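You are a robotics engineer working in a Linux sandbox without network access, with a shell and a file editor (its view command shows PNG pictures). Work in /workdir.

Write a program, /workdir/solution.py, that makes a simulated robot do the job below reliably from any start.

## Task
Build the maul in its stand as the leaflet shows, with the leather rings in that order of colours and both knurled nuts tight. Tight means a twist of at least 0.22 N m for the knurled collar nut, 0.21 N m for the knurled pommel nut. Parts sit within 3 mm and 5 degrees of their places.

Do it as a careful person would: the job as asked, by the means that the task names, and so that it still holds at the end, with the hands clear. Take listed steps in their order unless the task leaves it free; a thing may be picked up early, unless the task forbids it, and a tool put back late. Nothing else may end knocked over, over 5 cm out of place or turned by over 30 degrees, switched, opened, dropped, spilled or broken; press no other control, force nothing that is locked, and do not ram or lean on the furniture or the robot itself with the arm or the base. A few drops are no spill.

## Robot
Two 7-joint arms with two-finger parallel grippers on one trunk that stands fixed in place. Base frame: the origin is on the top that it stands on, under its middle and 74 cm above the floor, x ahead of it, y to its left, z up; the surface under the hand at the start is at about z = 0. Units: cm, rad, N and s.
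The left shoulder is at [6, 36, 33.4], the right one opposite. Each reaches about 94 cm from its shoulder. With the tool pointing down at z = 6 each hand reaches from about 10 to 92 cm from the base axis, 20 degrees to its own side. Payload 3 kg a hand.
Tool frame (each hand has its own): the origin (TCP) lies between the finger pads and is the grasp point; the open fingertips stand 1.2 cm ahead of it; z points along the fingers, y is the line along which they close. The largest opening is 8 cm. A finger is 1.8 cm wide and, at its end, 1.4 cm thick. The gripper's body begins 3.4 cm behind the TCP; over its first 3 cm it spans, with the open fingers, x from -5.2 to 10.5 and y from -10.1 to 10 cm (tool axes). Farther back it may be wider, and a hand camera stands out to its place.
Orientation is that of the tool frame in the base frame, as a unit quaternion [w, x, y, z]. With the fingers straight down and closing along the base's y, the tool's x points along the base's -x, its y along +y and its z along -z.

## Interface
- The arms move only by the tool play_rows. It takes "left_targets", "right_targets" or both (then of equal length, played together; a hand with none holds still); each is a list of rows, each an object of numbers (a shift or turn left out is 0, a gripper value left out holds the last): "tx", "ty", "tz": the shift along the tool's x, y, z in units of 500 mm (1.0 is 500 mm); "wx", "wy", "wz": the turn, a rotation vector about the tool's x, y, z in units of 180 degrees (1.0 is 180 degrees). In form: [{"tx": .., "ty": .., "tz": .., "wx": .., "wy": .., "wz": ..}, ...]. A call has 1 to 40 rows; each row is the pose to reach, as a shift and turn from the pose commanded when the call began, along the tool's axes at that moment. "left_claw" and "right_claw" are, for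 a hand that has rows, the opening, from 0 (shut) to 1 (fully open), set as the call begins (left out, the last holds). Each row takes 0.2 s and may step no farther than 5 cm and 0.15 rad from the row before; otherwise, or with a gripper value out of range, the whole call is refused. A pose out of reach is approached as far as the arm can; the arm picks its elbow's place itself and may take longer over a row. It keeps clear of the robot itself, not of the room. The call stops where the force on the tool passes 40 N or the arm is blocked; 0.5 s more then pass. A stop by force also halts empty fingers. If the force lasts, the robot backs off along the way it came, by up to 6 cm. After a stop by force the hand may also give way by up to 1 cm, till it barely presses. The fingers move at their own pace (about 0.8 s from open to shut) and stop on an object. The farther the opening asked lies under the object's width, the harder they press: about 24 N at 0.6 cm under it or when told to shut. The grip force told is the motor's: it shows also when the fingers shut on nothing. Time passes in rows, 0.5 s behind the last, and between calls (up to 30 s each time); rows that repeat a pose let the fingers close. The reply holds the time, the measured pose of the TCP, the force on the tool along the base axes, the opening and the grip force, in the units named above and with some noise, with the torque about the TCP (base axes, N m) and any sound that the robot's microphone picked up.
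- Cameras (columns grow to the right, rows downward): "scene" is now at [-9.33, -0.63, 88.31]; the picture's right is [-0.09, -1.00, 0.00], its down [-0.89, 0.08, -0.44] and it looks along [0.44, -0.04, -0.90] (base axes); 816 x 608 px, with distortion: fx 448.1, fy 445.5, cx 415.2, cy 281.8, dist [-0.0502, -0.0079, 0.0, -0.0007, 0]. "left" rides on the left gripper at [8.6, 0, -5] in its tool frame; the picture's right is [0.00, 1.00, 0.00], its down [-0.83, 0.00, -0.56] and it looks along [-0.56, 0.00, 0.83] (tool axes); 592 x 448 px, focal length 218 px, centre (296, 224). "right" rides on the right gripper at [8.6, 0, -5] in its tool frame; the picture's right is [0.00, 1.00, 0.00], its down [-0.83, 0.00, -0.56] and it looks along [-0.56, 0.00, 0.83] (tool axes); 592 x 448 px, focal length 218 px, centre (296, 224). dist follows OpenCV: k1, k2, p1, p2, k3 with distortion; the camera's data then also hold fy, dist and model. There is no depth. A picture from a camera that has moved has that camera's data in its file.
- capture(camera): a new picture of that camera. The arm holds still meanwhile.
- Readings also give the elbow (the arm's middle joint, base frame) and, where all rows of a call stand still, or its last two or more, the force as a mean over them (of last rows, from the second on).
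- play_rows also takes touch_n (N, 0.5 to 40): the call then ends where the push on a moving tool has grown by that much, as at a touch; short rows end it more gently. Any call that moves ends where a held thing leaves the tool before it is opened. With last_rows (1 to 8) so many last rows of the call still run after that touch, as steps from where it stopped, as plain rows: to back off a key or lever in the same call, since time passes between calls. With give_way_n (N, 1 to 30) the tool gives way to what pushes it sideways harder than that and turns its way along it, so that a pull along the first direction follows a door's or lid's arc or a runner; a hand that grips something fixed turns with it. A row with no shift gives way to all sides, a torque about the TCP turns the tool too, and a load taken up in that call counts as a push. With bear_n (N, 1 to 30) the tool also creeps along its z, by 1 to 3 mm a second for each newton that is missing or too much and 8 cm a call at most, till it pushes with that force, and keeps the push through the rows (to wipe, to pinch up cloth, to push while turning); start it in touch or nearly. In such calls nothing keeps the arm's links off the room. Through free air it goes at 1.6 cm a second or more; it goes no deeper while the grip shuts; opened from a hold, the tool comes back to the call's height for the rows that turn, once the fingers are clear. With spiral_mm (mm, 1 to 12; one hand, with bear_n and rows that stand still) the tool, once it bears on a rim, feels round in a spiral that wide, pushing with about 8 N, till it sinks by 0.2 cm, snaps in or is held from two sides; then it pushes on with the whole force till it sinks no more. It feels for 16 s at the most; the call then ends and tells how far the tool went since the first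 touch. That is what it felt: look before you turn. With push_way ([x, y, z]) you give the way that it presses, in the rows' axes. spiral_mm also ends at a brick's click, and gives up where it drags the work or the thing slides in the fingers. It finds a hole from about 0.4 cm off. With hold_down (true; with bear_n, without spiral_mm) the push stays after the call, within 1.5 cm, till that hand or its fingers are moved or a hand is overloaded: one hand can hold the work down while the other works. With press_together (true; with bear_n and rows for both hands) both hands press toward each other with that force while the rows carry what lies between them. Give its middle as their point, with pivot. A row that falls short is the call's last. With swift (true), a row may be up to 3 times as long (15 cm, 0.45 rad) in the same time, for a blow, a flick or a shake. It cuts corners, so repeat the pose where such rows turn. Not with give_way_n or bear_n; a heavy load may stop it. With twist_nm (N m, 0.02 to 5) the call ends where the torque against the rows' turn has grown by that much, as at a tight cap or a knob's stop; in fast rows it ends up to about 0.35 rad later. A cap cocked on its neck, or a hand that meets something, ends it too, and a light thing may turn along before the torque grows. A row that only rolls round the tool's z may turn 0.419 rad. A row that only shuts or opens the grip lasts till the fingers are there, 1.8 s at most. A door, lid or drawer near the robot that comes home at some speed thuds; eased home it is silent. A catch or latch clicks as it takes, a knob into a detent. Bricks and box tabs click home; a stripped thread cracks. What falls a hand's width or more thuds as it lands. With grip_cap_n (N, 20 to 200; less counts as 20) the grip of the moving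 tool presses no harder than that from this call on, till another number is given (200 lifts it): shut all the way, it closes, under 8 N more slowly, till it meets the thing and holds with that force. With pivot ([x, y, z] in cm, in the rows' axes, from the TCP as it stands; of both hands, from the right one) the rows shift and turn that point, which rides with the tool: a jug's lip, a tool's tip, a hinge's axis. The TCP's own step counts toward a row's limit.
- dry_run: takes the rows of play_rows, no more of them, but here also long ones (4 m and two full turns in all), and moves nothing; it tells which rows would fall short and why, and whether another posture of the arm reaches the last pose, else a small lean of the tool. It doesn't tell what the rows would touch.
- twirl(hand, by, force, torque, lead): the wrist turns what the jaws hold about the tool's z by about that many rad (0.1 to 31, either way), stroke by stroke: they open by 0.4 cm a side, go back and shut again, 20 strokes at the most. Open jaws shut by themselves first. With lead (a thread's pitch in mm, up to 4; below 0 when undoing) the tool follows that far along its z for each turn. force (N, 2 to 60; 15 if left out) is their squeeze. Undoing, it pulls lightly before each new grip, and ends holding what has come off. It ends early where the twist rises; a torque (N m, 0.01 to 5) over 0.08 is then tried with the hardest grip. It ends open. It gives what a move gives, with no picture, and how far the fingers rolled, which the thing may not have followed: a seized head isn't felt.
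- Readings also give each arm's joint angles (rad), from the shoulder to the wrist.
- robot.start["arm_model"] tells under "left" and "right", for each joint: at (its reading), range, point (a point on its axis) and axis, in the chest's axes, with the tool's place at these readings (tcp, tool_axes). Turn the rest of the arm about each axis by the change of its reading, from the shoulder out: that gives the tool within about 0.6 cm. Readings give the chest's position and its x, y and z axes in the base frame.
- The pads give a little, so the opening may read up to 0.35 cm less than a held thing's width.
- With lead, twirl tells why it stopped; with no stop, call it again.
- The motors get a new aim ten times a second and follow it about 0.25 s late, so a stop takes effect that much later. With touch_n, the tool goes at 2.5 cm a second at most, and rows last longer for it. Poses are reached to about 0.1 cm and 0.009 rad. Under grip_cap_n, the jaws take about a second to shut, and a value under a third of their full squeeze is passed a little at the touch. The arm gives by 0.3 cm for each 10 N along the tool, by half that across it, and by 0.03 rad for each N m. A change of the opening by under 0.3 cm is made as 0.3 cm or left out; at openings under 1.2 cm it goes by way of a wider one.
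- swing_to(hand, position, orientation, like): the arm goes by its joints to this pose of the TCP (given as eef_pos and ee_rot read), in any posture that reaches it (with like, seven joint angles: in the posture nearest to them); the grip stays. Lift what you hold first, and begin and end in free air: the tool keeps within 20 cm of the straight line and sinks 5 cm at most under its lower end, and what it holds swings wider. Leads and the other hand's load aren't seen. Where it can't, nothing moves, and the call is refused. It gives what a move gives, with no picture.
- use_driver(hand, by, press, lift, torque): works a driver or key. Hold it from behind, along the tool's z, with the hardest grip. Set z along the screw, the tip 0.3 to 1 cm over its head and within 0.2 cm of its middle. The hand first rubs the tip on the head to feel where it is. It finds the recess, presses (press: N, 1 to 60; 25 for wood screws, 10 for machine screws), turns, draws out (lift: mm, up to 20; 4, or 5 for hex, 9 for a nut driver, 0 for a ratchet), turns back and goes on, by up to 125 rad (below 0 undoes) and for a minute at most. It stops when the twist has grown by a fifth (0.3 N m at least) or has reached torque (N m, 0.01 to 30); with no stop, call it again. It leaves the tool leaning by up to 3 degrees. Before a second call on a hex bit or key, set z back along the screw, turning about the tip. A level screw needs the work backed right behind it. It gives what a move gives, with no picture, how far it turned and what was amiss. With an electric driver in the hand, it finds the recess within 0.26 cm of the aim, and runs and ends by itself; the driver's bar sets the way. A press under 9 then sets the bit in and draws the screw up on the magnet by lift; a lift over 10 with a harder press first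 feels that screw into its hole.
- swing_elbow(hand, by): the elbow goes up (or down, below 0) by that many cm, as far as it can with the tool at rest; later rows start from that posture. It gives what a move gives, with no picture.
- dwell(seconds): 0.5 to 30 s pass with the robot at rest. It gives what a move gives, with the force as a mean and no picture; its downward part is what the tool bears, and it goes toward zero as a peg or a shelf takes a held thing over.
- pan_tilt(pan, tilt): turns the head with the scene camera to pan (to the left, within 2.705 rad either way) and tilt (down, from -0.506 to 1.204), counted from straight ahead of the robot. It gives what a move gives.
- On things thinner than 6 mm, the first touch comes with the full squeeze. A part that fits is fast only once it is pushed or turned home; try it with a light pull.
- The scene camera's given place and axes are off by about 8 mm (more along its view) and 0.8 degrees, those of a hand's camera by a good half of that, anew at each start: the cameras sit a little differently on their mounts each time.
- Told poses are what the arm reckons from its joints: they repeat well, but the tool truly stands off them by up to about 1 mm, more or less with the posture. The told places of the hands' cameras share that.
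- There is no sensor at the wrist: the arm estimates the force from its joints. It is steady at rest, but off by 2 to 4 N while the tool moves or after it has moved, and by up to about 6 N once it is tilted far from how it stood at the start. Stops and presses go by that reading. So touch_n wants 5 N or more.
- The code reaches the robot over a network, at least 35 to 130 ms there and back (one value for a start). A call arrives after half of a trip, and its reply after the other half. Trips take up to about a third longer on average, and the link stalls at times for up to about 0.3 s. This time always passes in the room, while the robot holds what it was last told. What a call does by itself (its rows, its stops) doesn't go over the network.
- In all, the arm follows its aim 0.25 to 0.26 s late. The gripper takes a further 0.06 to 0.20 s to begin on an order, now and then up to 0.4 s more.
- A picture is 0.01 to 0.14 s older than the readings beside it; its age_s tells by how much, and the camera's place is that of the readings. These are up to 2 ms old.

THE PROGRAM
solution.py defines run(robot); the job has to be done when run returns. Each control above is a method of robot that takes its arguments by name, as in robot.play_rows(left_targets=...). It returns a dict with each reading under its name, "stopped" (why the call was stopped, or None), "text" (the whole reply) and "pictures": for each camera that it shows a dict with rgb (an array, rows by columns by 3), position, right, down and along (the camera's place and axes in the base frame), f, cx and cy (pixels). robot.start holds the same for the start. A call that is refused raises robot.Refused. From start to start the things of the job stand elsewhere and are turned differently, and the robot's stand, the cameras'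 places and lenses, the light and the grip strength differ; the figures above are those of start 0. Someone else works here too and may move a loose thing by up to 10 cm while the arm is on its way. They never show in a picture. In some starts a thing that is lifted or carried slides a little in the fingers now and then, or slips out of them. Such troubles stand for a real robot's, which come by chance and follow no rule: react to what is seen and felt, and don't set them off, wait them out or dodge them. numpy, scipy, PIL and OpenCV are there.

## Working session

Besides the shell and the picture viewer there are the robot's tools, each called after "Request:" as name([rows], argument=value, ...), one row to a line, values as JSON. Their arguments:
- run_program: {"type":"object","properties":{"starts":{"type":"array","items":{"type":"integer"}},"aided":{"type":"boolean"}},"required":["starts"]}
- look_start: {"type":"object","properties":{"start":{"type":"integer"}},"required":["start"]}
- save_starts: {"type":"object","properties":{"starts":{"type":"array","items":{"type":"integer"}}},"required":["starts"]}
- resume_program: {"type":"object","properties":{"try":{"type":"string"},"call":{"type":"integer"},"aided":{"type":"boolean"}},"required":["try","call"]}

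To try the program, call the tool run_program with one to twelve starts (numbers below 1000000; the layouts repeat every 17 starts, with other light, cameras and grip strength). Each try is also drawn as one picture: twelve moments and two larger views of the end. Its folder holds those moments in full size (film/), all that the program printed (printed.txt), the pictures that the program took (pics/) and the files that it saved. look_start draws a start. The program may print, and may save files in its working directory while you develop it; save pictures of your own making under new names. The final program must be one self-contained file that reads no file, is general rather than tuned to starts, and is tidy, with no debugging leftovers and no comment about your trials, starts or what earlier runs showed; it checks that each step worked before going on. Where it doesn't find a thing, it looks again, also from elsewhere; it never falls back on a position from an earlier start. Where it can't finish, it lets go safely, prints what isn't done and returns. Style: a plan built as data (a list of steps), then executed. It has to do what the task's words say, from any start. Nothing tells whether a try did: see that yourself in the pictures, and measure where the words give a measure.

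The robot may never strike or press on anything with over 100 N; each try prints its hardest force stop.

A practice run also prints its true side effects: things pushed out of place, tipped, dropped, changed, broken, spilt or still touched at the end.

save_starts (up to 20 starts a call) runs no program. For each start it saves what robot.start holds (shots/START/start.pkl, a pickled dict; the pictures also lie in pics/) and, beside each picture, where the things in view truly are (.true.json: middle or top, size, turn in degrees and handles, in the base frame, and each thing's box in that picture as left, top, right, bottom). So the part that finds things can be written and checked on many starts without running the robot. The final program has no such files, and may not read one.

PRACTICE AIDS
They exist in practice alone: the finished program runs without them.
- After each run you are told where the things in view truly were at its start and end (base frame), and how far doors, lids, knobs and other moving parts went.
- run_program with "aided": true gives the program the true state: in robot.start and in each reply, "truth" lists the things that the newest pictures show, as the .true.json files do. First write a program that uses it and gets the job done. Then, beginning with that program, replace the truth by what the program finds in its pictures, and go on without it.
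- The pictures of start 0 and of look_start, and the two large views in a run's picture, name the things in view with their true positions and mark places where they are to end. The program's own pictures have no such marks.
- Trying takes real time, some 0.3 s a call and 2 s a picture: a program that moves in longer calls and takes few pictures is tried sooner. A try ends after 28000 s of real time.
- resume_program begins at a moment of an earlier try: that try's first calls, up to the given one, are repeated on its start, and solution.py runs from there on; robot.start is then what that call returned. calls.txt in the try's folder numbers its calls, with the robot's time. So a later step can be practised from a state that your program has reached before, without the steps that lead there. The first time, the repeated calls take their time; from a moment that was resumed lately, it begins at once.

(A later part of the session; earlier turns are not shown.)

```bash
cd /workdir && cat src/e_job.py; cat mk.sh
```

```text
# ---------------------------------------------------------------- the bench

YAWS = np.radians(np.arange(0, 360, 15))
MAUL = ("rod", "handle", "head")


def box(origin, low, high):
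    return solid(origin, 0, [(sign * axis, corner) for sign, corner in ((-1, low), (1, high)) for axis in np.eye(3)])


def board(edge, yaw, right, left):
    """A leaflet that leans back from its lower edge, with all that lies behind it."""
    return solid(edge, yaw, [((-0.866, 0, 0.5), (-0.8, 0, 0)), (UP, 27.3 * UP),
                             ((0, -1, 0), (0, right, 0)), ((0, 1, 0), (0, left, 0))])


def grasp_choices(thing):
    """Groups of ways to take a part, the best first, as a standoff and the hand's yaws and tilts.

    The hand stays as upright as it can, but leans over a toppled part so as to be able to turn it up."""
    if not thing.fall:
        steep = [-0.78, 0.7, -1.0] if thing.part is HEAD else [-0.78]
        groups = [(13.5, [0]), (8, [0, 0.26, -0.26]), (8, [0.5, -0.5]), (8, steep)]
        return [(standoff, list(product(YAWS, tilts))) for standoff, tilts in groups]
    if not thing.lies:
        return [(8, list(product(YAWS, tilts))) for tilts in ([-0.78, 0.45], [-0.26, 0, 0.26])]
    ahead, back = thing.yaw, thing.yaw + np.pi
    groups = [[(ahead, -0.78), (back, 0.45)], [(ahead, -0.5), (back, 0.26)], [(ahead, 0), (back, 0)]]
    if thing.part is CORE:
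        return [(8, [(*way, inset) for way in ways for inset in (1.6, 4.6, 7.6)]) for ways in groups]
    askew = [yaw + turn for yaw in (ahead, back) for turn in (0, 0.3, -0.3)]
    return [(8, ways) for ways in groups + [list(product(askew, [0, 0.26, -0.26, 0.45, -0.5, -0.78]))]]


def grasp_path(thing, standoff, yaw, tilt=0.0, inset=1.6):
    """A straight approach to a part; a toppled one is taken inset from its top.

    A tilted hand takes it with the fingertips. So is a lying head taken, over whatever it has rolled against."""
    part, (foot, own), axes = thing.part, thing.pose, tool_axes(yaw, tilt)
    point = foot + own[:, 2] * (max(part.height / 2, part.height - inset) if thing.fall else part.grip)
    height = max(point[2] + 0.75 * (part is HEAD and thing.lies), 1.2 * np.cos(tilt) + 0.9 * abs(np.sin(tilt)) + 0.13)
    grasp = at(point, height) - np.clip(tilt, -0.5, 0.5) * heading(yaw)
    path = [(grasp - back * axes[:, 2], axes) for back in (standoff, 7.5, 4.5, 2, 0)]
    if part is CORE and thing.lies:
        # It goes on to raise the tip about the edge of the foot, and to back off.
        edge, hinge = at(foot, 0), np.cross(heading(thing.yaw), UP)
        path += [(edge + turn @ (grasp - edge), turn @ axes)
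                 for turn in rot(np.linspace(0, thing.fall, 24)[:, None] * hinge)]
        path.append((path[-1][0] - 6 * path[-1][1][:, 2], path[-1][1]))
    return path


def guiding_path(load, seat, pos, axes):
    """How a hand that holds a part on the rod from above takes it down: the poses of its leaning, and the lowest one.

    It leans back till the rod passes beside its body, while the part swivels between the pads. The part first
    cocks on the rod, so the hand leans farther by that much and returns. Its camera must stay off the bench."""
    part, lean = load.part, 0.9
    hinge = at(load.foot, (load.foot[2] + 1.2 - part.profile[1][1]) / 2)
    centre = pos + axes @ hinge
    leans = [*np.linspace(0, lean + part.play, 13), *np.linspace(lean + part.play, lean, 6)[1:]]
    poses = [(centre - turned @ hinge, turned) for turned in axes @ rot(np.outer(leans, [0, -1, 0]))]
    lowest = max(seat - 0.3 + load.foot[2] - hinge[2], 6.3)
    return poses, (poses[-1][0] + (lowest - centre[2]) * UP, poses[-1][1])


class Bench:
    """What is known of the stand, the loose parts and the room, and the ways of finding out."""

    def __init__(self, robot):
        self.room = Room()
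        readings = dict(robot.start)
        self.arms = left, right = [Arm(robot, readings, name, self.room) for name in ("left", "right")]
        left.other, right.other = right, left
        self.builders = []  # the arms that can work over the stand
        self.scene_mount = np.zeros(6)
        self.stand = self.leaflet = None
        self.stack_top = 0.0
        self.loose = []
        self.mistaken = []  # places where no part could be had after all
        self.upset = set()  # parts that may have toppled
        self.wanted = [step.part for step in PLAN if step.adds_part]
        self.room.posts["mast foot"] = (0, 0, 5.2, 9)
        self.room.solids["mast bracket"] = box((0, 0), (-10, -2.7, 9), (7.3, 2.7, 11))
        self.room.solids["mast"] = solid((0, 0), 0, [((1, 0, 0.2), (1.5, 0, 11)), ((-1, 0, -0.2), (-2, 0, 11)),
                                                     ((0, 1, 0), (0, 1.7, 0)), ((0, -1, 0), (0, -1.7, 0))])

    # Choosing and moving an arm

    def park(self, arm):
        """Turn an arm as far away from the bench as the walls allow."""
        if arm.is_parked:
            return
        places = [(turn * np.sign(arm.chain.shoulder[1]), reach) for turn in np.linspace(0, 2, 9) for reach in (42, 58)]
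        poses = [(at(arm.chain.shoulder + reach * heading(turn), 42), tool_axes(turn)) for turn, reach in places]
        bias = np.abs(places) @ [2, 0.05]
        for _, number, posture in arm.rank([[pose] for pose in poses], bias=bias, seeds=1)[:4]:
            if arm.swing(posture, poses[number]):
                break
        arm.parking = arm.joints

    def take_up(self, options, opening=None, ignore=(), seeds=10):
        """Bring a hand to the start of the best tool path that it can really follow.

        Options are (arm, paths, bias); the answer is the arm and the path's number, or None."""
        ranked = [(merit - 0.3 * arm.is_parked, arm, paths[number], number, posture) for arm, paths, bias in options
                  for merit, number, posture in arm.rank(paths, opening, ignore, bias, seeds)]
        tried = []
        for _, arm, path, number, posture in sorted(ranked, key=lambda option: -option[0]):
            if len(tried) < 6 and all(np.abs(posture - other).max() > 0.4 for other in tried):
                tried.append(posture)
                self.park(arm.other)
                if arm.swing(posture, path[0]) and (len(path) == 1 or arm.can_follow(path, opening, ignore)):
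                    return arm, number
        return None

    def look_down_on(self, spot, arms, yaws=YAWS[::2]):
        """A hand camera's view of a spot on the bench, or None if no hand gets there."""
        paths = [[(at(spot - back * heading(yaw), 29.5), tool_axes(yaw))] for yaw in yaws for back in (7, 1, 15, -4)]
        chosen = self.take_up([(arm, paths, np.tile([1, 0.5, 0, -0.5], len(yaws))) for arm in arms])
        return chosen and chosen[0].look()

    # Getting to know the room

    def scene_view(self, spot):
        """The head camera's view toward a spot, with both arms out of the way."""
        for arm in self.arms:
            self.park(arm)
        arm.send("pan_tilt", pan=bearing(spot - [-10, 0, 0]), tilt=1.1)
        return View(arm.send("capture", camera="scene")["pictures"]["scene"], self.scene_mount)

    def set_walls(self, ahead, right):
        self.room.solids["wall ahead"] = solid((ahead, 0), 0, [((-1, 0, 0), (0, 0, 0))])
        self.room.solids["wall on the right"] = solid((0, right), 0, [((0, 1, 0), (0, 0, 0))])

    def prepare(self):
        """Find the stand, calibrate all cameras on it, and map the bench."""
        for arm in self.arms:
            arm.reach(at(arm.pos, max(arm.pos[2], 36)), opening=8)
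        extent = np.concatenate([arm.chain.place(arm.balls, arm.joints)[0] for arm in self.arms])
        self.set_walls(max(58, extent[:, 0].max() + 6), min(-68, extent[:, 1].min() - 6))
        self.room.solids["unseen parts"] = box((0, 0), (-10, -200, 0), (200, 200, 22))
        self.room.solids["leaflet"] = box((0, 0), (46, -200, 0), (200, 200, 27.3))
        for side in (10, 40, -20):
            spot = np.array([32.0, side, 0])
            seen = find_stand(self.scene_view(spot), spot, (25, 60))
            if self.calibrate_from_afar(self.arms[0], spot if seen is None else seen):
                break
        else:
            raise Retry("the stand was not found")
        self.stand = self.arms[0].axis
        self.set_walls(self.stand[0] + 36.5, self.stand[1] - 109)
        self.room.solids["stand"] = box(self.stand, (-3.4, -5.8, 0), (3.4, 5.8, SOCKET_TOP))
        self.room.solids["next leaflet"] = board(self.stand + [14.5, 0, 0], 0, -200, -52)
        self.arms[1].parking = None
        self.calibrate_from_afar(self.arms[1], self.stand)
        scene = self.scene_view(self.stand)
        mount, _, quality = calibrate([scene], self.scene_mount, self.stand, 8.0, known=True)
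        self.scene_mount = mount if quality > 0.75 else self.scene_mount
        scene.correct(self.scene_mount)
        leaflets = (find_leaflet(view, self.stand) for view in [scene, *self.arms[0].views])
        self.leaflet = next(filter(None, leaflets), None)
        if self.leaflet is None:
            raise Retry("the leaflet was not found")
        self.room.solids["leaflet"] = board(self.leaflet.edge, self.leaflet.yaw, -22, 22)
        self.survey(self.wanted, scene)
        del self.room.solids["unseen parts"]
        self.builders = [arm for arm in self.hands[::-1] if self.calibrate_from_close(arm)]
        if not self.builders:
            raise Retry("no hand gets a close view of the stand")

    @property
    def hands(self):
        """The arms whose cameras are calibrated."""
        return [arm for arm in self.arms if arm.axis is not None]

    def calibrate_from_afar(self, arm, guess):
        """View the stand from all sides; its place and the camera's mount both follow from the views."""
        facing, arm.views = bearing(guess - arm.chain.shoulder), []
        for turn, aside in ((0, 0), (1.5, 9), (3.0, -9), (-1.5, 9), (-0.5, -9)):
            yaws = facing + turn + np.array([-0.5, -0.25, 0, 0.25, 0.5])
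            view = self.look_down_on(guess + aside * heading(facing + turn + np.pi / 2), [arm], yaws)
            if view and not arm.views and self.stand is None:
                guess = find_stand(view, guess, 22)
                if guess is None:
                    return False
            if view and view.shows(placed(stand_outline(), guess)[0]).all():
                arm.views.append(view)
        return len(arm.views) > 1 and self.accept_calibration(arm, guess, 2.5, 0.9)

    def calibrate_from_close(self, arm):
        """Add views from as near as the work will be done; true if the arm can work over the stand."""
        yaws, count = YAWS, len(arm.views)
        for _ in range(2):
            paths = [[(at(arm.axis + 2 * heading(yaw), z), tool_axes(yaw)) for z in (28, 21, 14, 8)] for yaw in yaws]
            chosen = self.take_up([(arm, paths, 0)])
            if chosen:
                arm.reach(*paths[chosen[1]][-1])
                arm.views.append(arm.look())
                arm.reach(*paths[chosen[1]][0])
                yaws = yaws[chosen[1]] + np.pi + np.linspace(-1, 1, 9)
        return len(arm.views) > count and self.accept_calibration(arm, arm.axis, 0.6, 0.75)

    @staticmethod
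    def accept_calibration(arm, guess, leeway, least):
        mount, axis, quality = calibrate(arm.views, arm.mount, guess, leeway)
        if quality > least:
            arm.mount, arm.axis = mount, axis
        return quality > least

    # Keeping track of the parts

    def note_maul(self, top):
        """Keep the arms clear of the maul, whose stack has grown to a height; 0 for an empty stand."""
        self.stack_top = top
        for name, radius, height in zip(MAUL, (0.7, 1.95, 2.7), (ROD_TIP * (top > 0), top, min(top, 9))):
            self.room.posts[name] = (*self.stand[:2], radius, height)

    def note(self, things):
        self.loose = things
        self.room.posts = {name: post for name, post in self.room.posts.items() if isinstance(name, str)}
        for thing in things:
            self.room.posts[thing] = (*thing.foot[:2], thing.size[0] + 0.15, thing.size[1])

    def forget(self, thing):
        self.note([other for other in self.loose if other is not thing])

    def is_behind_maul(self, eye, thing):
        ray = np.linspace(thing.foot + thing.size[1] * UP, eye, 200)
        return ((np.hypot(*(ray - self.stand).T[:2]) < 1.2) & (ray[:, 2] < self.stack_top + 0.5)).any()

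    def scan(self, view, centre, half):
        """Note the parts that a view shows around a place, and give them."""
        close = np.linalg.norm(view.eye - centre) < 30
        parts, least = dict.fromkeys(self.wanted), 0.48 if close else 0.55
        seen = [thing for thing in find_parts(view, parts, self.upset, centre, half, self.leaflet, least)
                if (np.abs(thing.foot - self.stand)[:2] > [4.3, 6.7]).any() and gap(thing.foot, (0, 0)) > 6
                and not self.is_behind_maul(view.eye, thing)
                and (close or all(gap(thing.foot, place) > 1.5 for place in self.mistaken))]
        self.note(seen + [old for old in self.loose if all(gap(old.foot, new.foot) > 3 for new in seen)])
        return seen

    def missing(self, parts):
        return any(parts.count(part) > sum(thing.part is part for thing in self.loose) for part in parts)

    def survey(self, parts, scene=None):
        """Look for parts all over the bench: from the head, and where that fails from the hands."""
        self.scan(scene or self.scene_view(self.stand), self.stand + [-1, -3, 0], (38, 46))
        for spot in self.stand + [(x, y, 0) for x in (-20, 0, 18) for y in (28, 0, -28)]:
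            if not self.missing(parts):
                return
            view = self.look_down_on(spot, self.hands)
            if view:
                self.scan(view, spot, 20)

    def locate(self, part):
        if self.missing([part]):
            self.survey([part])
        if self.missing([part]):
            self.mistaken.clear()
            self.upset.add(part)
            raise Retry(f"no {part.name} is to be seen")
        return max((thing for thing in self.loose if thing.part is part), key=lambda thing: thing.score)

    def give_up_on(self, thing, reason):
        self.forget(thing)
        self.mistaken.append(thing.foot)
        raise Retry(reason)

    def confirm(self, view, thing, half, known=False):
        """A part's exact place as a close view shows it; its neighbours are noted anew.

        Of a part that is already known from close up, the outline will do, whatever the light does to its colour."""
        sightings = self.scan(view, thing.foot, half)
        if known:
            sightings += [seen for seen in examine(view, thing.part, thing.foot, thing.fall) if seen.score > 0.6]
        for seen in sightings:
            turn = wrap(seen.yaw - thing.yaw, thing.part.period)
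            if (seen.part is thing.part and seen.fall == thing.fall and gap(seen.foot, thing.foot) < 1.2
                    and abs(turn) * seen.lies < 0.3):
                seen.yaw = thing.yaw + turn
                sharpen(view, seen)
                self.note([seen] + [other for other in self.loose if gap(other.foot, seen.foot) > 2.6])
                return seen
        return self.give_up_on(thing, f"the {thing.part.name} is not where it was seen")

    def approach(self, thing):
        """Bring a hand to the start of a way to grasp a part; the arm and that way."""
        for standoff, ways in grasp_choices(thing):
            paths, bias = [grasp_path(thing, standoff, *way) for way in ways], -3 * np.abs(ways)[:, 1]
            options = [(arm, paths, bias + 6 * (arm in self.builders)) for arm in self.hands]
            chosen = self.take_up(options, thing.part.opening, [thing], seeds=40)
            if chosen:
                return chosen[0], paths[chosen[1]]
        return self.give_up_on(thing, f"no hand can get at the {thing.part.name}")

    def is_handy(self, thing):
        """Whether a hand that builds could take a part from straight above."""
        paths = [grasp_path(thing, 8, yaw) for yaw in YAWS]
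        return any(merit > 2 for arm in self.builders for merit, _, _ in arm.rank(paths, thing.part.opening, [thing]))

    def will_be_hemmed_in(self, thing):
        """Whether the maul, by the time that a part is wanted, would keep the hands from it."""
        if gap(thing.foot, self.stand) > 12 or thing.part is CORE:
            return False
        self.note_maul(max(step.seat for step in PLAN if step.part is thing.part))
        handy = not thing.fall and self.is_handy(thing)
        self.note_maul(0)
        return not handy

    def free_spots(self, part):
        """Places beside the stand with room to put a part down and take it again, the best first."""
        spots = level_grid(self.stand - 5 * heading(0), (12, 28), 4.0).reshape(-1, 3)
        room = self.room.gaps(spots[:, None] + UP, np.zeros(1))
        away = np.linalg.norm(spots - self.stand, axis=1)
        reach = np.min([np.linalg.norm((spots - arm.chain.shoulder)[:, :2], axis=1) for arm in self.arms], 0)
        merit = np.minimum(room, 6) - 0.1 * np.abs(away - 15) + 0.2 * np.minimum(reach, 38)
        for i in np.argsort(-merit):
            if room[i] > part.radius + 2 and away[i] > 12 and self.is_handy(Sighting(part, spots[i], 1.0)):
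                yield spots[i]
#!/bin/sh
cd /workdir; cat src/0_head.py src/a_geom.py src/d_see.py src/b_kin.py src/c_arm.py src/e_job.py src/f_job.py src/g_run.py "$@" > solution.py
if [ $# -eq 0 ]; then sed -i '/# DEV$/d' solution.py; fi
```

```bash
cd /workdir && cat src/d_see.py
```

```text
# ---------------------------------------------------------------- outlines
# An outline is an array of edge points and their tangents, shaped (2, points, 3).


def placed(outline, origin, axes=np.eye(3)):
    points, tangents = outline @ axes.T
    return np.array([points + origin, tangents])


def joined(*outlines):
    return np.concatenate(outlines, 1)


def rim(radius, z, count=48):
    return np.array([radius * spokes(count) + z * UP, np.cross(UP, spokes(count))])


def segment(start, end, spacing=0.25):
    start, end = np.array(start, float), np.array(end, float)
    shares = np.linspace(0.12, 0.88, int(np.linalg.norm(end - start) / spacing) + 1)[:, None]
    return np.array([start + shares * (end - start), np.ones_like(shares) * unit(end - start)])


def hexagon(across, z):
    """A level hexagon with one flat facing along x."""
    side = segment([across / 2, -across / 12 ** 0.5, z], [across / 2, across / 12 ** 0.5, z])
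    return joined(*(placed(side, 0, rot(k * np.pi / 3 * UP)) for k in range(6)))


def stand_outline():
    corners = np.array([[1, 1, 0], [-1, 1, 0], [-1, -1, 0], [1, -1, 0]])
    bolts = [placed(rim(0.55, 1.75, 12), corner * [2.2, 4.77, 0]) for corner in corners]
    socket = placed(joined(hexagon(SOCKET_ACROSS, SOCKET_TOP), hexagon(5.4, SOCKET_TOP)), 0, rot(np.pi / 2 * UP))
    return joined(socket, *bolts)


def tip_outline(eye, top):
    """The threaded tip of the rod: its end, its sides and the lower border of its thread."""
    toward = unit(at(eye, 0))
    side, ahead = 0.4 * np.cross(UP, toward), spokes(32) @ toward
    return joined(rim(0.31, top, 32)[:, ahead < -0.3], rim(0.4, top - 1.35, 32)[:, ahead > 0.3],
                  *(segment(s * side + (top - 1.35) * UP, s * side + top * UP, 0.12) for s in (-1, 1)))


def part_outline(part, eye):
    """The edges of a part that show from the eye, all in the part's own axes."""
    pieces = []
    if part is CORE:
        for edge, end_shows in ((hexagon(FOOT_ACROSS, 0.0), eye[2] < 0), (hexagon(FOOT_ACROSS, 1.0), eye[2] > 1)):
            pieces.append(edge[:, end_shows | (((eye - edge[0]) * np.cross(edge[1], UP)).sum(1) > 0)])
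    rims = np.array([rim(radius, z) for radius, z in [(0, part.profile[0][1]), *part.profile, (0, part.height)]])
    slopes = np.diff(rims[:, 0], axis=0)
    normals = unit(np.cross(rims[1:, 1], slopes))
    facing = ((eye - rims[1:, 0]) * normals).sum(-1) > 0
    creased = (normals[:-1] * normals[1:]).sum(-1) < 0.6
    for edge, shows in zip(rims[1:-1], (facing[:-1] != facing[1:]) | facing[:-1] & creased):
        if np.ptp(edge[0, :, 0]) > 2:
            pieces.append(edge[:, shows])
    for face, spoke in np.argwhere(facing != np.roll(facing, 1, 1)):
        pieces.append(segment(rims[face, 0, spoke], rims[face + 1, 0, spoke], 0.25 + part.height / 60))
    if part is POMMEL:
        pieces.append(rims[2][:, facing[1]])
    if part.hole and (eye[2] < 0 or eye[2] > part.height and part is not POMMEL):
        pieces.append(rim(part.hole, part.height * (eye[2] > 0), 20))
    return joined(*pieces)


# ---------------------------------------------------------------- seeing


def tone(rgb):
    """Lightness, red over green and green over blue, on a scale where the light is an offset."""
    return np.log(np.maximum(rgb, 0) + 4) @ np.array([[1 / 3, 1, 0], [1 / 3, -1, 1], [1 / 3, 0, -1]], np.float32)


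def likeness(tones, colour):
    """From 1 where the tones match a colour to 0; vivid colours get more leeway."""
    plain, glancing = np.array(colour)
    leeway = 0.07 + 0.12 * np.hypot(plain[1], plain[2]) + np.array([0.16, 0, 0])
    off, sheen = (tones - plain) / leeway, (glancing - plain) / leeway
    off -= np.clip(off @ sheen / (sheen @ sheen), 0, 1)[..., None] * sheen
    return np.exp(-0.5 * (off ** 2).sum(-1)).astype(np.float32)


class View:
    """A picture and the pose of its camera, corrected by the way the camera sits on its mount."""

    FINGER_ROW = 286

    def __init__(self, picture, mount=np.zeros(6)):
        self.picture = picture
        self.rgb = np.asarray(picture["rgb"], np.float32)
        left, _, right = np.linalg.svd(np.stack([picture[key] for key in ("right", "down", "along")], 1))
        self.given = np.array(picture["position"]), left @ right
        self.eye, self.axes = self.given
        self.correct(mount)

    def correct(self, mount):
        eye, axes = self.given
        self.eye, self.axes = eye + axes @ mount[:3], axes @ rot(mount[3:])

    def project(self, points):
        lens = self.picture
        local = (points - self.eye) @ self.axes
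        flat = local[..., :2] / np.maximum(local[..., 2:], 0.1)
        if "dist" in lens:
            square = np.minimum((flat ** 2).sum(-1, keepdims=True), 2)
            flat = flat * (1 + lens["dist"][0] * square + lens["dist"][1] * square ** 2)
        return flat * [lens["f"], lens.get("fy", lens["f"])] + [lens["cx"] - 0.5, lens["cy"] - 0.5]

    def shows(self, points):
        """Which points lie in the picture, short of a hand's own fingers."""
        pixels = self.project(points)
        height, width = self.rgb.shape[:2]
        bottom = height - 3 if "dist" in self.picture else self.FINGER_ROW
        return ((pixels > 2) & (pixels < [width - 3, bottom])).all(-1)

    def sample(self, pixels):
        maps = np.clip(pixels, -9, 9999).astype(np.float32).reshape(-1, pixels.shape[-2], 2)
        return cv2.remap(self.rgb, maps, None, cv2.INTER_LINEAR).reshape(*pixels.shape[:-1], 3)

    def tones(self, points):
        return tone(self.sample(self.project(points)))

    def light(self, grid, seen):
        """The tone that the mat would have at each point of a level grid, as told by bare mat and wood."""
        tones = self.tones(grid)
        casts = level_grid(0, 0.28, 0.02).reshape(-1, 3)[:, [2, 0, 1]]
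        samples = tones[seen][::seen.sum() // 1000 + 1] - USUAL_LIGHT - casts[:, None]
        votes = sum((np.abs(samples - ground) < [0.7, 0.03, 0.04]).all(-1).sum(1) for ground in (0, WOOD_TONE))
        light = USUAL_LIGHT + casts[np.argmax(votes * (1 - 5 * (casts ** 2).sum(1)))]
        offsets = tones - np.where((tones - light)[..., 1:].sum(-1, keepdims=True) > 0.38, WOOD_TONE, 0)
        for spread in ([0.7, 0.06, 0.09], [0.4, 0.06, 0.09]):
            bare = seen & (np.abs(offsets - light) < spread).all(-1)
            if bare.sum() > 50:
                light = np.median(offsets[bare], 0)
        blur = 3.0 / gap(grid[0, 0], grid[0, 1])
        weight, shade = (cv2.GaussianBlur(np.float32(bare * values), None, blur)
                         for values in (1, offsets[..., 0] - light[0]))
        return light + (shade / (weight + 0.05))[..., None] * [1, 0, 0]

    def daylight(self, centre, leaflet=None):
        """The same for the whole bench around a place."""
        grid = level_grid(at(centre, 0), 25, 0.5)
        hidden = leaflet.hides(self.eye, grid) if leaflet else np.False_
        return np.median(self.light(grid, self.shows(grid) & ~hidden), (0, 1))

    def normals(self, points, tangents):
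        """Pixels of outline points and the directions across the outline there."""
        pixels = self.project(points)
        along = unit(self.project(points + 0.01 * tangents) - pixels)
        return pixels, along[..., ::-1] * [1, -1]

    def contrast(self, points, tangents):
        """From 0 to 1: how plainly the picture has an edge at each outline point."""
        pixels, across = self.normals(points, tangents)
        colours = np.log([self.sample(pixels + side * across) + 10 for side in (-1, -3, 1, 3)])
        narrow, wide = ((colours[:2] - colours[2:]) ** 2).sum(-1)
        return narrow / (narrow + 0.1 * wide + 0.02)

    def edges(self, outline, reach):
        """The strongest edge within reach pixels across each outline point, and the direction across."""
        pixels, across = self.normals(*outline)
        steps = np.arange(-reach - 1, reach + 1.01, 0.25)
        lines = pixels[:, None] + steps[:, None] * across[:, None]
        colours = sum(self.sample(lines + side * across[:, None, ::-1] * [1, -1]) for side in (-1, 0, 1))
        slope = np.linalg.norm(colours[:, 8:] - colours[:, :-8], axis=2)
        near = np.abs(np.arange(slope.shape[1]) - slope.argmax(1)[:, None]) < 7
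        weights = np.maximum(slope - 0.7 * slope.max(1, keepdims=True), 0) * near + 1e-9
        return pixels + (weights @ steps[4:-4] / weights.sum(1))[:, None] * across, across

    def search(self, outline, shifts):
        """The shift at which an outline best meets the picture's edges, and how well."""
        shifts = shifts.reshape(-1, 3)
        scores = self.contrast(outline[0] + shifts[:, None], outline[1]).mean(1)
        return scores.max(), shifts[scores.argmax()]


def fit(model, guess, spread, reaches=(3, 2, 2)):
    """Refine parameters, known to about their spread, until model's (view, outline) pairs lie on edges.

    Also gives the share of the outline points that then have an edge within a pixel."""
    guess = found = np.array(guess, float)
    for reach in reaches:
        edges = [view.edges(outline, reach) for view, outline in model(found)]

        def misses(values):
            return np.concatenate([((view.project(outline[0]) - pixels) * across).sum(1)
                                   for (view, outline), (pixels, across) in zip(model(values), edges)])

        def costs(values):
            off = misses(values) * 4 / reach
            return np.append(reach / 4 * np.sign(off) * np.log1p(off ** 2) ** 0.5, 0.5 * (values - guess) / spread)

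        found = least_squares(costs, found, x_scale=spread, max_nfev=25).x
    return found, float(np.mean(np.abs(misses(found)) < 1))


@dataclass(eq=False)
class Sighting:
    part: Part
    foot: np.ndarray   # where it rests on the bench
    score: float
    yaw: float = 0.0
    fall: float = 0.0  # how far it has toppled toward its yaw

    @property
    def lies(self):
        return 0 < self.fall < np.pi

    @property
    def size(self):
        """Radius and height of the room that it takes."""
        radius, height = self.part.bulk
        return (np.hypot(radius, height / 2), 2 * radius) if self.lies else (self.part.radius, self.part.height)

    @property
    def pose(self):
        """The middle of the part's own foot, and its axes."""
        radius, height = self.part.bulk
        axes = rot(self.yaw * UP) @ rot([0, self.fall, 0])
        return self.foot + np.abs(axes[2]) @ [radius, 0, height / 2] * UP - height / 2 * axes[:, 2], axes

    def outline(self, view):
        origin, axes = self.pose
        return placed(part_outline(self.part, (view.eye - origin) @ axes), origin, axes)


def sharpen(view, thing):
    """Fit a sighting to a fraction of a pixel."""
    outline = placed(thing.outline(view), -thing.foot)
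    found, _ = fit(lambda values: [(view, placed(outline, at(values, 0), rot(values[2] * UP)))],
                   [*thing.foot[:2], 0], np.array([0.5, 0.5, 0.2 if thing.part is CORE or thing.lies else 1e-3]))
    thing.foot, thing.yaw = at(found, 0), thing.yaw + found[2]


def examine(view, part, foot, fall):
    """The best fits of a part's outline near a place, toppled by the given angle and turned any way."""
    step, leeway = np.linalg.norm(view.eye - foot) / view.picture["f"] * 1.5, 2.4 if part is HEAD else 1.2
    yaws, sparse = np.arange(6) * np.pi / 18 if part is CORE else [0.0], 1
    if 0 < fall < np.pi:
        yaws, sparse = np.arange(0, part.period, 0.03 if part is CORE else 0.15), 3
        leeway += 1.2 * (part is not CORE)
    options = [Sighting(part, foot, 0.0, yaw, fall) for yaw in yaws]
    for thing in options:
        outline = thing.outline(view)
        _, shift = view.search(outline[:, ::sparse], level_grid(0, leeway, max(step, leeway / 12)))
        thing.score, shift = view.search(outline, level_grid(shift, step, step / 3))
        thing.foot = foot + shift
    options.sort(key=lambda thing: -thing.score)
    if not options[0].lies:
        return options[:1]
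    best = options[:2] + [thing for thing in options if np.cos(thing.yaw - options[0].yaw) < -0.9][:2]
    for thing in best:
        sharpen(view, thing)
        thing.score = view.contrast(*thing.outline(view)).mean()
    return best


def looks_like(view, thing, light):
    """From 0 to 1: whether it has the part's colour, and a hole where it should have one."""
    part, (origin, axes) = thing.part, thing.pose
    facing = unit(view.eye - origin) @ axes[:, 2]
    face, domed = part.bulk[1] * (facing > 0), part is POMMEL and facing > 0
    end, middle = (view.tones(placed(ring, origin, axes)[0])
                   for ring in (rim(0.67 * part.bulk[0], face - 0.5 * domed), rim(0.25, face)))
    back = view.tones(origin + 2 * part.hole * UP + np.linspace(0.3, 0.7, 20)[:, None] * part.height * axes[:, 2])
    dark = (np.median(end[:, 0]) - np.percentile(middle[:, 0], 20)) / 0.3
    hole = np.clip(2 - dark if domed else dark, 0, 1)
    if part in (CORE, BLACK) or thing.lies and abs(facing) < 0.45:
        hole = 1.0
    return likeness(np.median(back if thing.lies else end, 0) - light, part.colour) ** 0.3 * (0.6 + 0.4 * hole)


def find_parts(view, parts, upset, centre, half, leaflet, least):
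    """Sightings of loose parts within a rectangle: patches of their colour that also have their outline.

    The upset ones among them are also sought lying on their side or upside down."""
    step = 0.25
    grid = level_grid(at(centre, 0), half, step)
    light = view.light(grid, view.shows(grid) & ~leaflet.hides(view.eye, grid))
    distance = np.linalg.norm(level_grid(0, 5, step), axis=2)
    sightings = []
    for part, fall in [(part, fall) for part in parts for fall in [0.0] + part.falls * (part in upset)]:
        radius, height = part.bulk
        tops = grid + (radius if 0 < fall < np.pi else 0.8 * height) * UP
        seen = view.shows(tops) & ~leaflet.hides(view.eye, tops)
        inside, around = distance < radius, (distance > radius + 0.8) & (distance < radius + 1.8)
        kernel = np.float32(inside / inside.sum() - 0.7 * around / around.sum())
        patch = cv2.filter2D(likeness(view.tones(tops) - light, part.colour) * seen, -1, kernel)
        peaks = np.argwhere((patch == maximum_filter(patch, 13)) & (patch > 0.12) & seen)
        for cell in sorted(map(tuple, peaks), key=lambda cell: -patch[cell])[:9]:
            for sighting in examine(view, part, grid[cell], fall):
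                sighting.score *= looks_like(view, sighting, light[cell]) * (0.95 if fall else 1)
                sightings.append(sighting)
    kept = []
    for sighting in sorted(sightings, key=lambda sighting: -sighting.score):
        if sighting.score > least and all(gap(sighting.foot, other.foot) > 2.6 for other in kept):
            kept.append(sighting)
    return kept


def find_stand(view, centre, half):
    """Where the stand is: all green, with mat and no paper around it; or None."""
    step = 0.4
    grid = level_grid(at(centre, 1.5), half, step)
    seen = view.shows(grid)
    tones = view.tones(grid) - view.light(grid, seen)
    size = np.abs(level_grid(0, 9, step))[..., :2]
    inside, near, far = ((size < np.add([3.3, 5.7], margin)).all(-1) for margin in (0, 1, 3))

    def share(image, mask):
        return cv2.filter2D(np.float32(image * seen), -1, np.float32(mask / mask.sum()))

    green = np.clip(-10 * tones[..., 1] - 0.6, 0, 1)
    score = share(green, inside) - share(green + likeness(tones, PAPER), far & ~near)
    score *= np.minimum(2.5 * share(likeness(tones, MAT), far & ~near), 1)
    cell = np.unravel_index(score.argmax(), score.shape)
    return at(grid[cell], 0) if score[cell] > 0.45 else None


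def calibrate(views, mount, stand, leeway, known=False):
    """How a camera sits on its mount, where the stand is, and how well the views bear that out."""
    outline = stand_outline()

    def model(values):
        for view in views:
            view.correct(values[:6])
        return [(view, placed(outline, values[6:9], rot(values[9] * UP))) for view in views]

    def misses(values):
        pixels = [view.project(shape[0]) - mark for (view, shape), mark in zip(model(values), marks)]
        return np.append(np.concatenate(pixels) / 10, (values - guess) / spread)

    guess = np.array([*mount, *stand, 0.0])
    spread = np.array([0.6] * 3 + [0.015] * 3 + ([0.01] * 4 if known else [3, 3, 0.01, 0.01]))
    shifts = level_grid(0, leeway, 0.15)
    marks = [view.project(shape[0] + view.search(shape, shifts)[1]) for view, shape in model(guess)]
    found, quality = fit(model, least_squares(misses, guess, x_scale=spread, loss="soft_l1").x, spread, (3, 3, 2, 2))
    return found[:6], at(found[6:8], 0), quality


@dataclass
class Leaflet:
    """The leaning board of instructions, whose drawings must not be taken for parts."""

    edge: np.ndarray  # middle of its lower edge
    yaw: float

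    HALF_WIDTH, LENGTH, LEAN = 21.0, 30.6, np.pi / 6

    @property
    def axes(self):
        """Into the board, along its lower edge, and up its slope."""
        return rot(self.yaw * UP) @ rot([0, self.LEAN, 0])

    def hides(self, eye, points):
        eye, points = (eye - self.edge) @ self.axes, (points - self.edge) @ self.axes
        share = eye[0] / np.where(points[..., 0] == eye[0], 1e-6, eye[0] - points[..., 0])
        _, side, up = np.moveaxis(eye + share[..., None] * (points - eye), -1, 0)
        return (share > 0) & (share < 1) & (np.abs(side) < self.HALF_WIDTH + 0.5) & (up > -1) & (up < self.LENGTH + 1)

    def border(self, margin):
        """Points that lie a margin inside the board's lower edge and the lower ends of its sides."""
        side = self.HALF_WIDTH - margin
        points = [(0, y, margin) for y in np.linspace(-19, 19, 14)]
        points += [(0, y, z) for y in (-side, side) for z in np.linspace(2, 10, 5)]
        return np.array(points) @ self.axes.T + self.edge


def find_leaflet(view, stand):
    """The leaflet behind the stand: paper inside its border and none outside."""
    light = view.daylight(stand)
    places = level_grid(stand + [16, 0, 0], (9, 18), 0.4).reshape(-1, 3)
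    options = []
    for yaw in np.linspace(-0.2, 0.2, 17):
        inside, outside = (likeness(view.tones(Leaflet(places[:, None], yaw).border(margin)) - light, PAPER).mean(1)
                           for margin in (0.4, -0.4))
        options.append((np.max(inside - outside), Leaflet(places[np.argmax(inside - outside)], yaw)))
    score, leaflet = max(options, key=lambda option: option[0])
    return leaflet if score > 0.15 else None


def find_core_shift(view, foot, axes, shifts):
    """At which shift along its axis the core's tip shows, and how plainly: its sides end there, in an arc."""
    toward = unit(at((view.eye - foot) @ axes, 0))
    side, top = 0.4 * np.cross(UP, toward), CORE.height + 0.1
    arc = rim(0.31, top, 32)[:, spokes(32) @ toward < -0.3]
    below, above = (joined(*(segment(s * side + z * UP, s * side + (z + 0.5) * UP, 0.06) for s in (-1, 1)))
                    for z in (top - 0.7, top))
    moves = (shifts[:, None, None] * UP + np.linspace(-0.4, 0.4, 17)[:, None] * side)[:, :, None] @ axes.T
    scores = sum(sign * view.contrast(points + moves, tangents).mean(-1)
                 for sign, (points, tangents) in zip((1, 1, -1), (placed(o, foot, axes) for o in (arc, below, above))))
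    scores = scores.max(1) - 0.2 * np.abs(shifts)
    return shifts[scores.argmax()], scores.max()


def find_held(view, part, foot, axes, tcp, tool, standing):
    """The pose of a part between the fingers, where it may have slid or swung from the pose expected.

    One picture cannot tell a slide downward from one toward the camera. So a part that still stands on the
    bench is taken to have slid level, and a lifted one downward."""
    if part is CORE:
        outline, play = hexagon(FOOT_ACROSS, 1.0), np.full(3, 0.002)
        if not standing:
            foot = foot + find_core_shift(view, foot, axes, np.arange(-1.2, 0.01, 0.04))[0] * axes[:, 2]
    else:
        outline = part_outline(part, (view.eye - foot) @ axes)
        play = np.array([0.3, 0.1, 0.002] if standing else [0.002, 0.1, 0.3])
    ways = np.array([np.cross(tool[:, 1], UP), tool[:, 1], UP])

    def pose(values):
        turn = rot(values[3] * tool[:, 1])
        return tcp + turn @ (foot - tcp) + values[:3] @ ways, turn @ axes @ rot(values[4] * UP)

    def model(values):
        return [(view, placed(outline * (1 + values[5] * (1 - UP)), *pose(values)))]

    shares = level_grid([0 if standing else -2, 0, 0], 0 if part is CORE else (2.4, 2), 0.2).reshape(-1, 3)
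    slides = (shares[:, [0, 1, 0]] * play) @ ways
    options = []
    for swing in np.linspace(-0.45, 0.45, 2 * round(4 * part.grip) + 1):
        score, shift = view.search(model(np.array([0, 0, 0, swing, 0, 0]))[0][1], slides)
        options.append((score - 0.1 * abs(swing) - 0.03 * np.linalg.norm(shift), [*(ways @ shift), swing, 0, 0]))
    _, guess = max(options, key=lambda option: option[0])
    spread = np.array([*np.maximum(play, [0, 0.03, 0]), 0.1, 0.01 if part is CORE else 1e-3, 0.03])
    return pose(fit(model, guess, spread)[0])


def find_axis(view, outline, axis):
    """Where an outline that belongs on the maul's axis shows, close to where it is expected."""
    _, shift = view.search(placed(outline, axis), level_grid(0, 0.27, 0.03))
    found, _ = fit(lambda values: [(view, placed(outline, at(values, 0)))], (axis + shift)[:2], np.full(2, 0.03), [1.5])
    return at(found, 0)


def find_gap(view, nut, seat):
    """How high a nut on the rod stands over its seat; None if it does not show."""
    outline = placed(part_outline(nut, view.eye - seat - 0.5 * UP), seat)
    aside = np.linspace(-0.2, 0.2, 9)[:, None, None] * unit(np.cross(UP, view.eye - seat))
    _, shift = view.search(outline, aside + np.arange(-0.3, 1.5, 0.04)[:, None] * UP)
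    found, quality = fit(lambda values: [(view, placed(outline, values))], shift, np.array([0.01, 0.01, 0.3]), (2, 1.5))
    return found[2] if quality > 0.4 else None


def sits_at(view, part, foot, leaflet):
    """Whether a view from above shows a part at a place on the maul's axis, by its far edge and its colour."""
    if part is CORE:
        shift, score = find_core_shift(view, foot, np.eye(3), np.arange(-0.2, 1.0, 0.04))
        print("sits", shift, score)  # DEV
        return shift < 0.45 and score > 0.9
    eye = view.eye - foot
    outline = part_outline(part, eye)
    far = (outline[0] @ unit(at(eye, 0)) < 0.2 * part.radius) & (outline[0, :, 2] > part.height / 2)
    beside_rod = np.abs(outline[0] @ unit(np.cross(UP, eye))) > 0.65
    edge, shift = view.search(placed(outline[:, far & beside_rod], foot), level_grid(0, 0.2, 0.04))
    colour = looks_like(view, Sighting(part, foot + shift, edge), view.daylight(foot, leaflet))
    print("sits", edge, colour)  # DEV
    return edge > 0.55 and colour > 0.4
```

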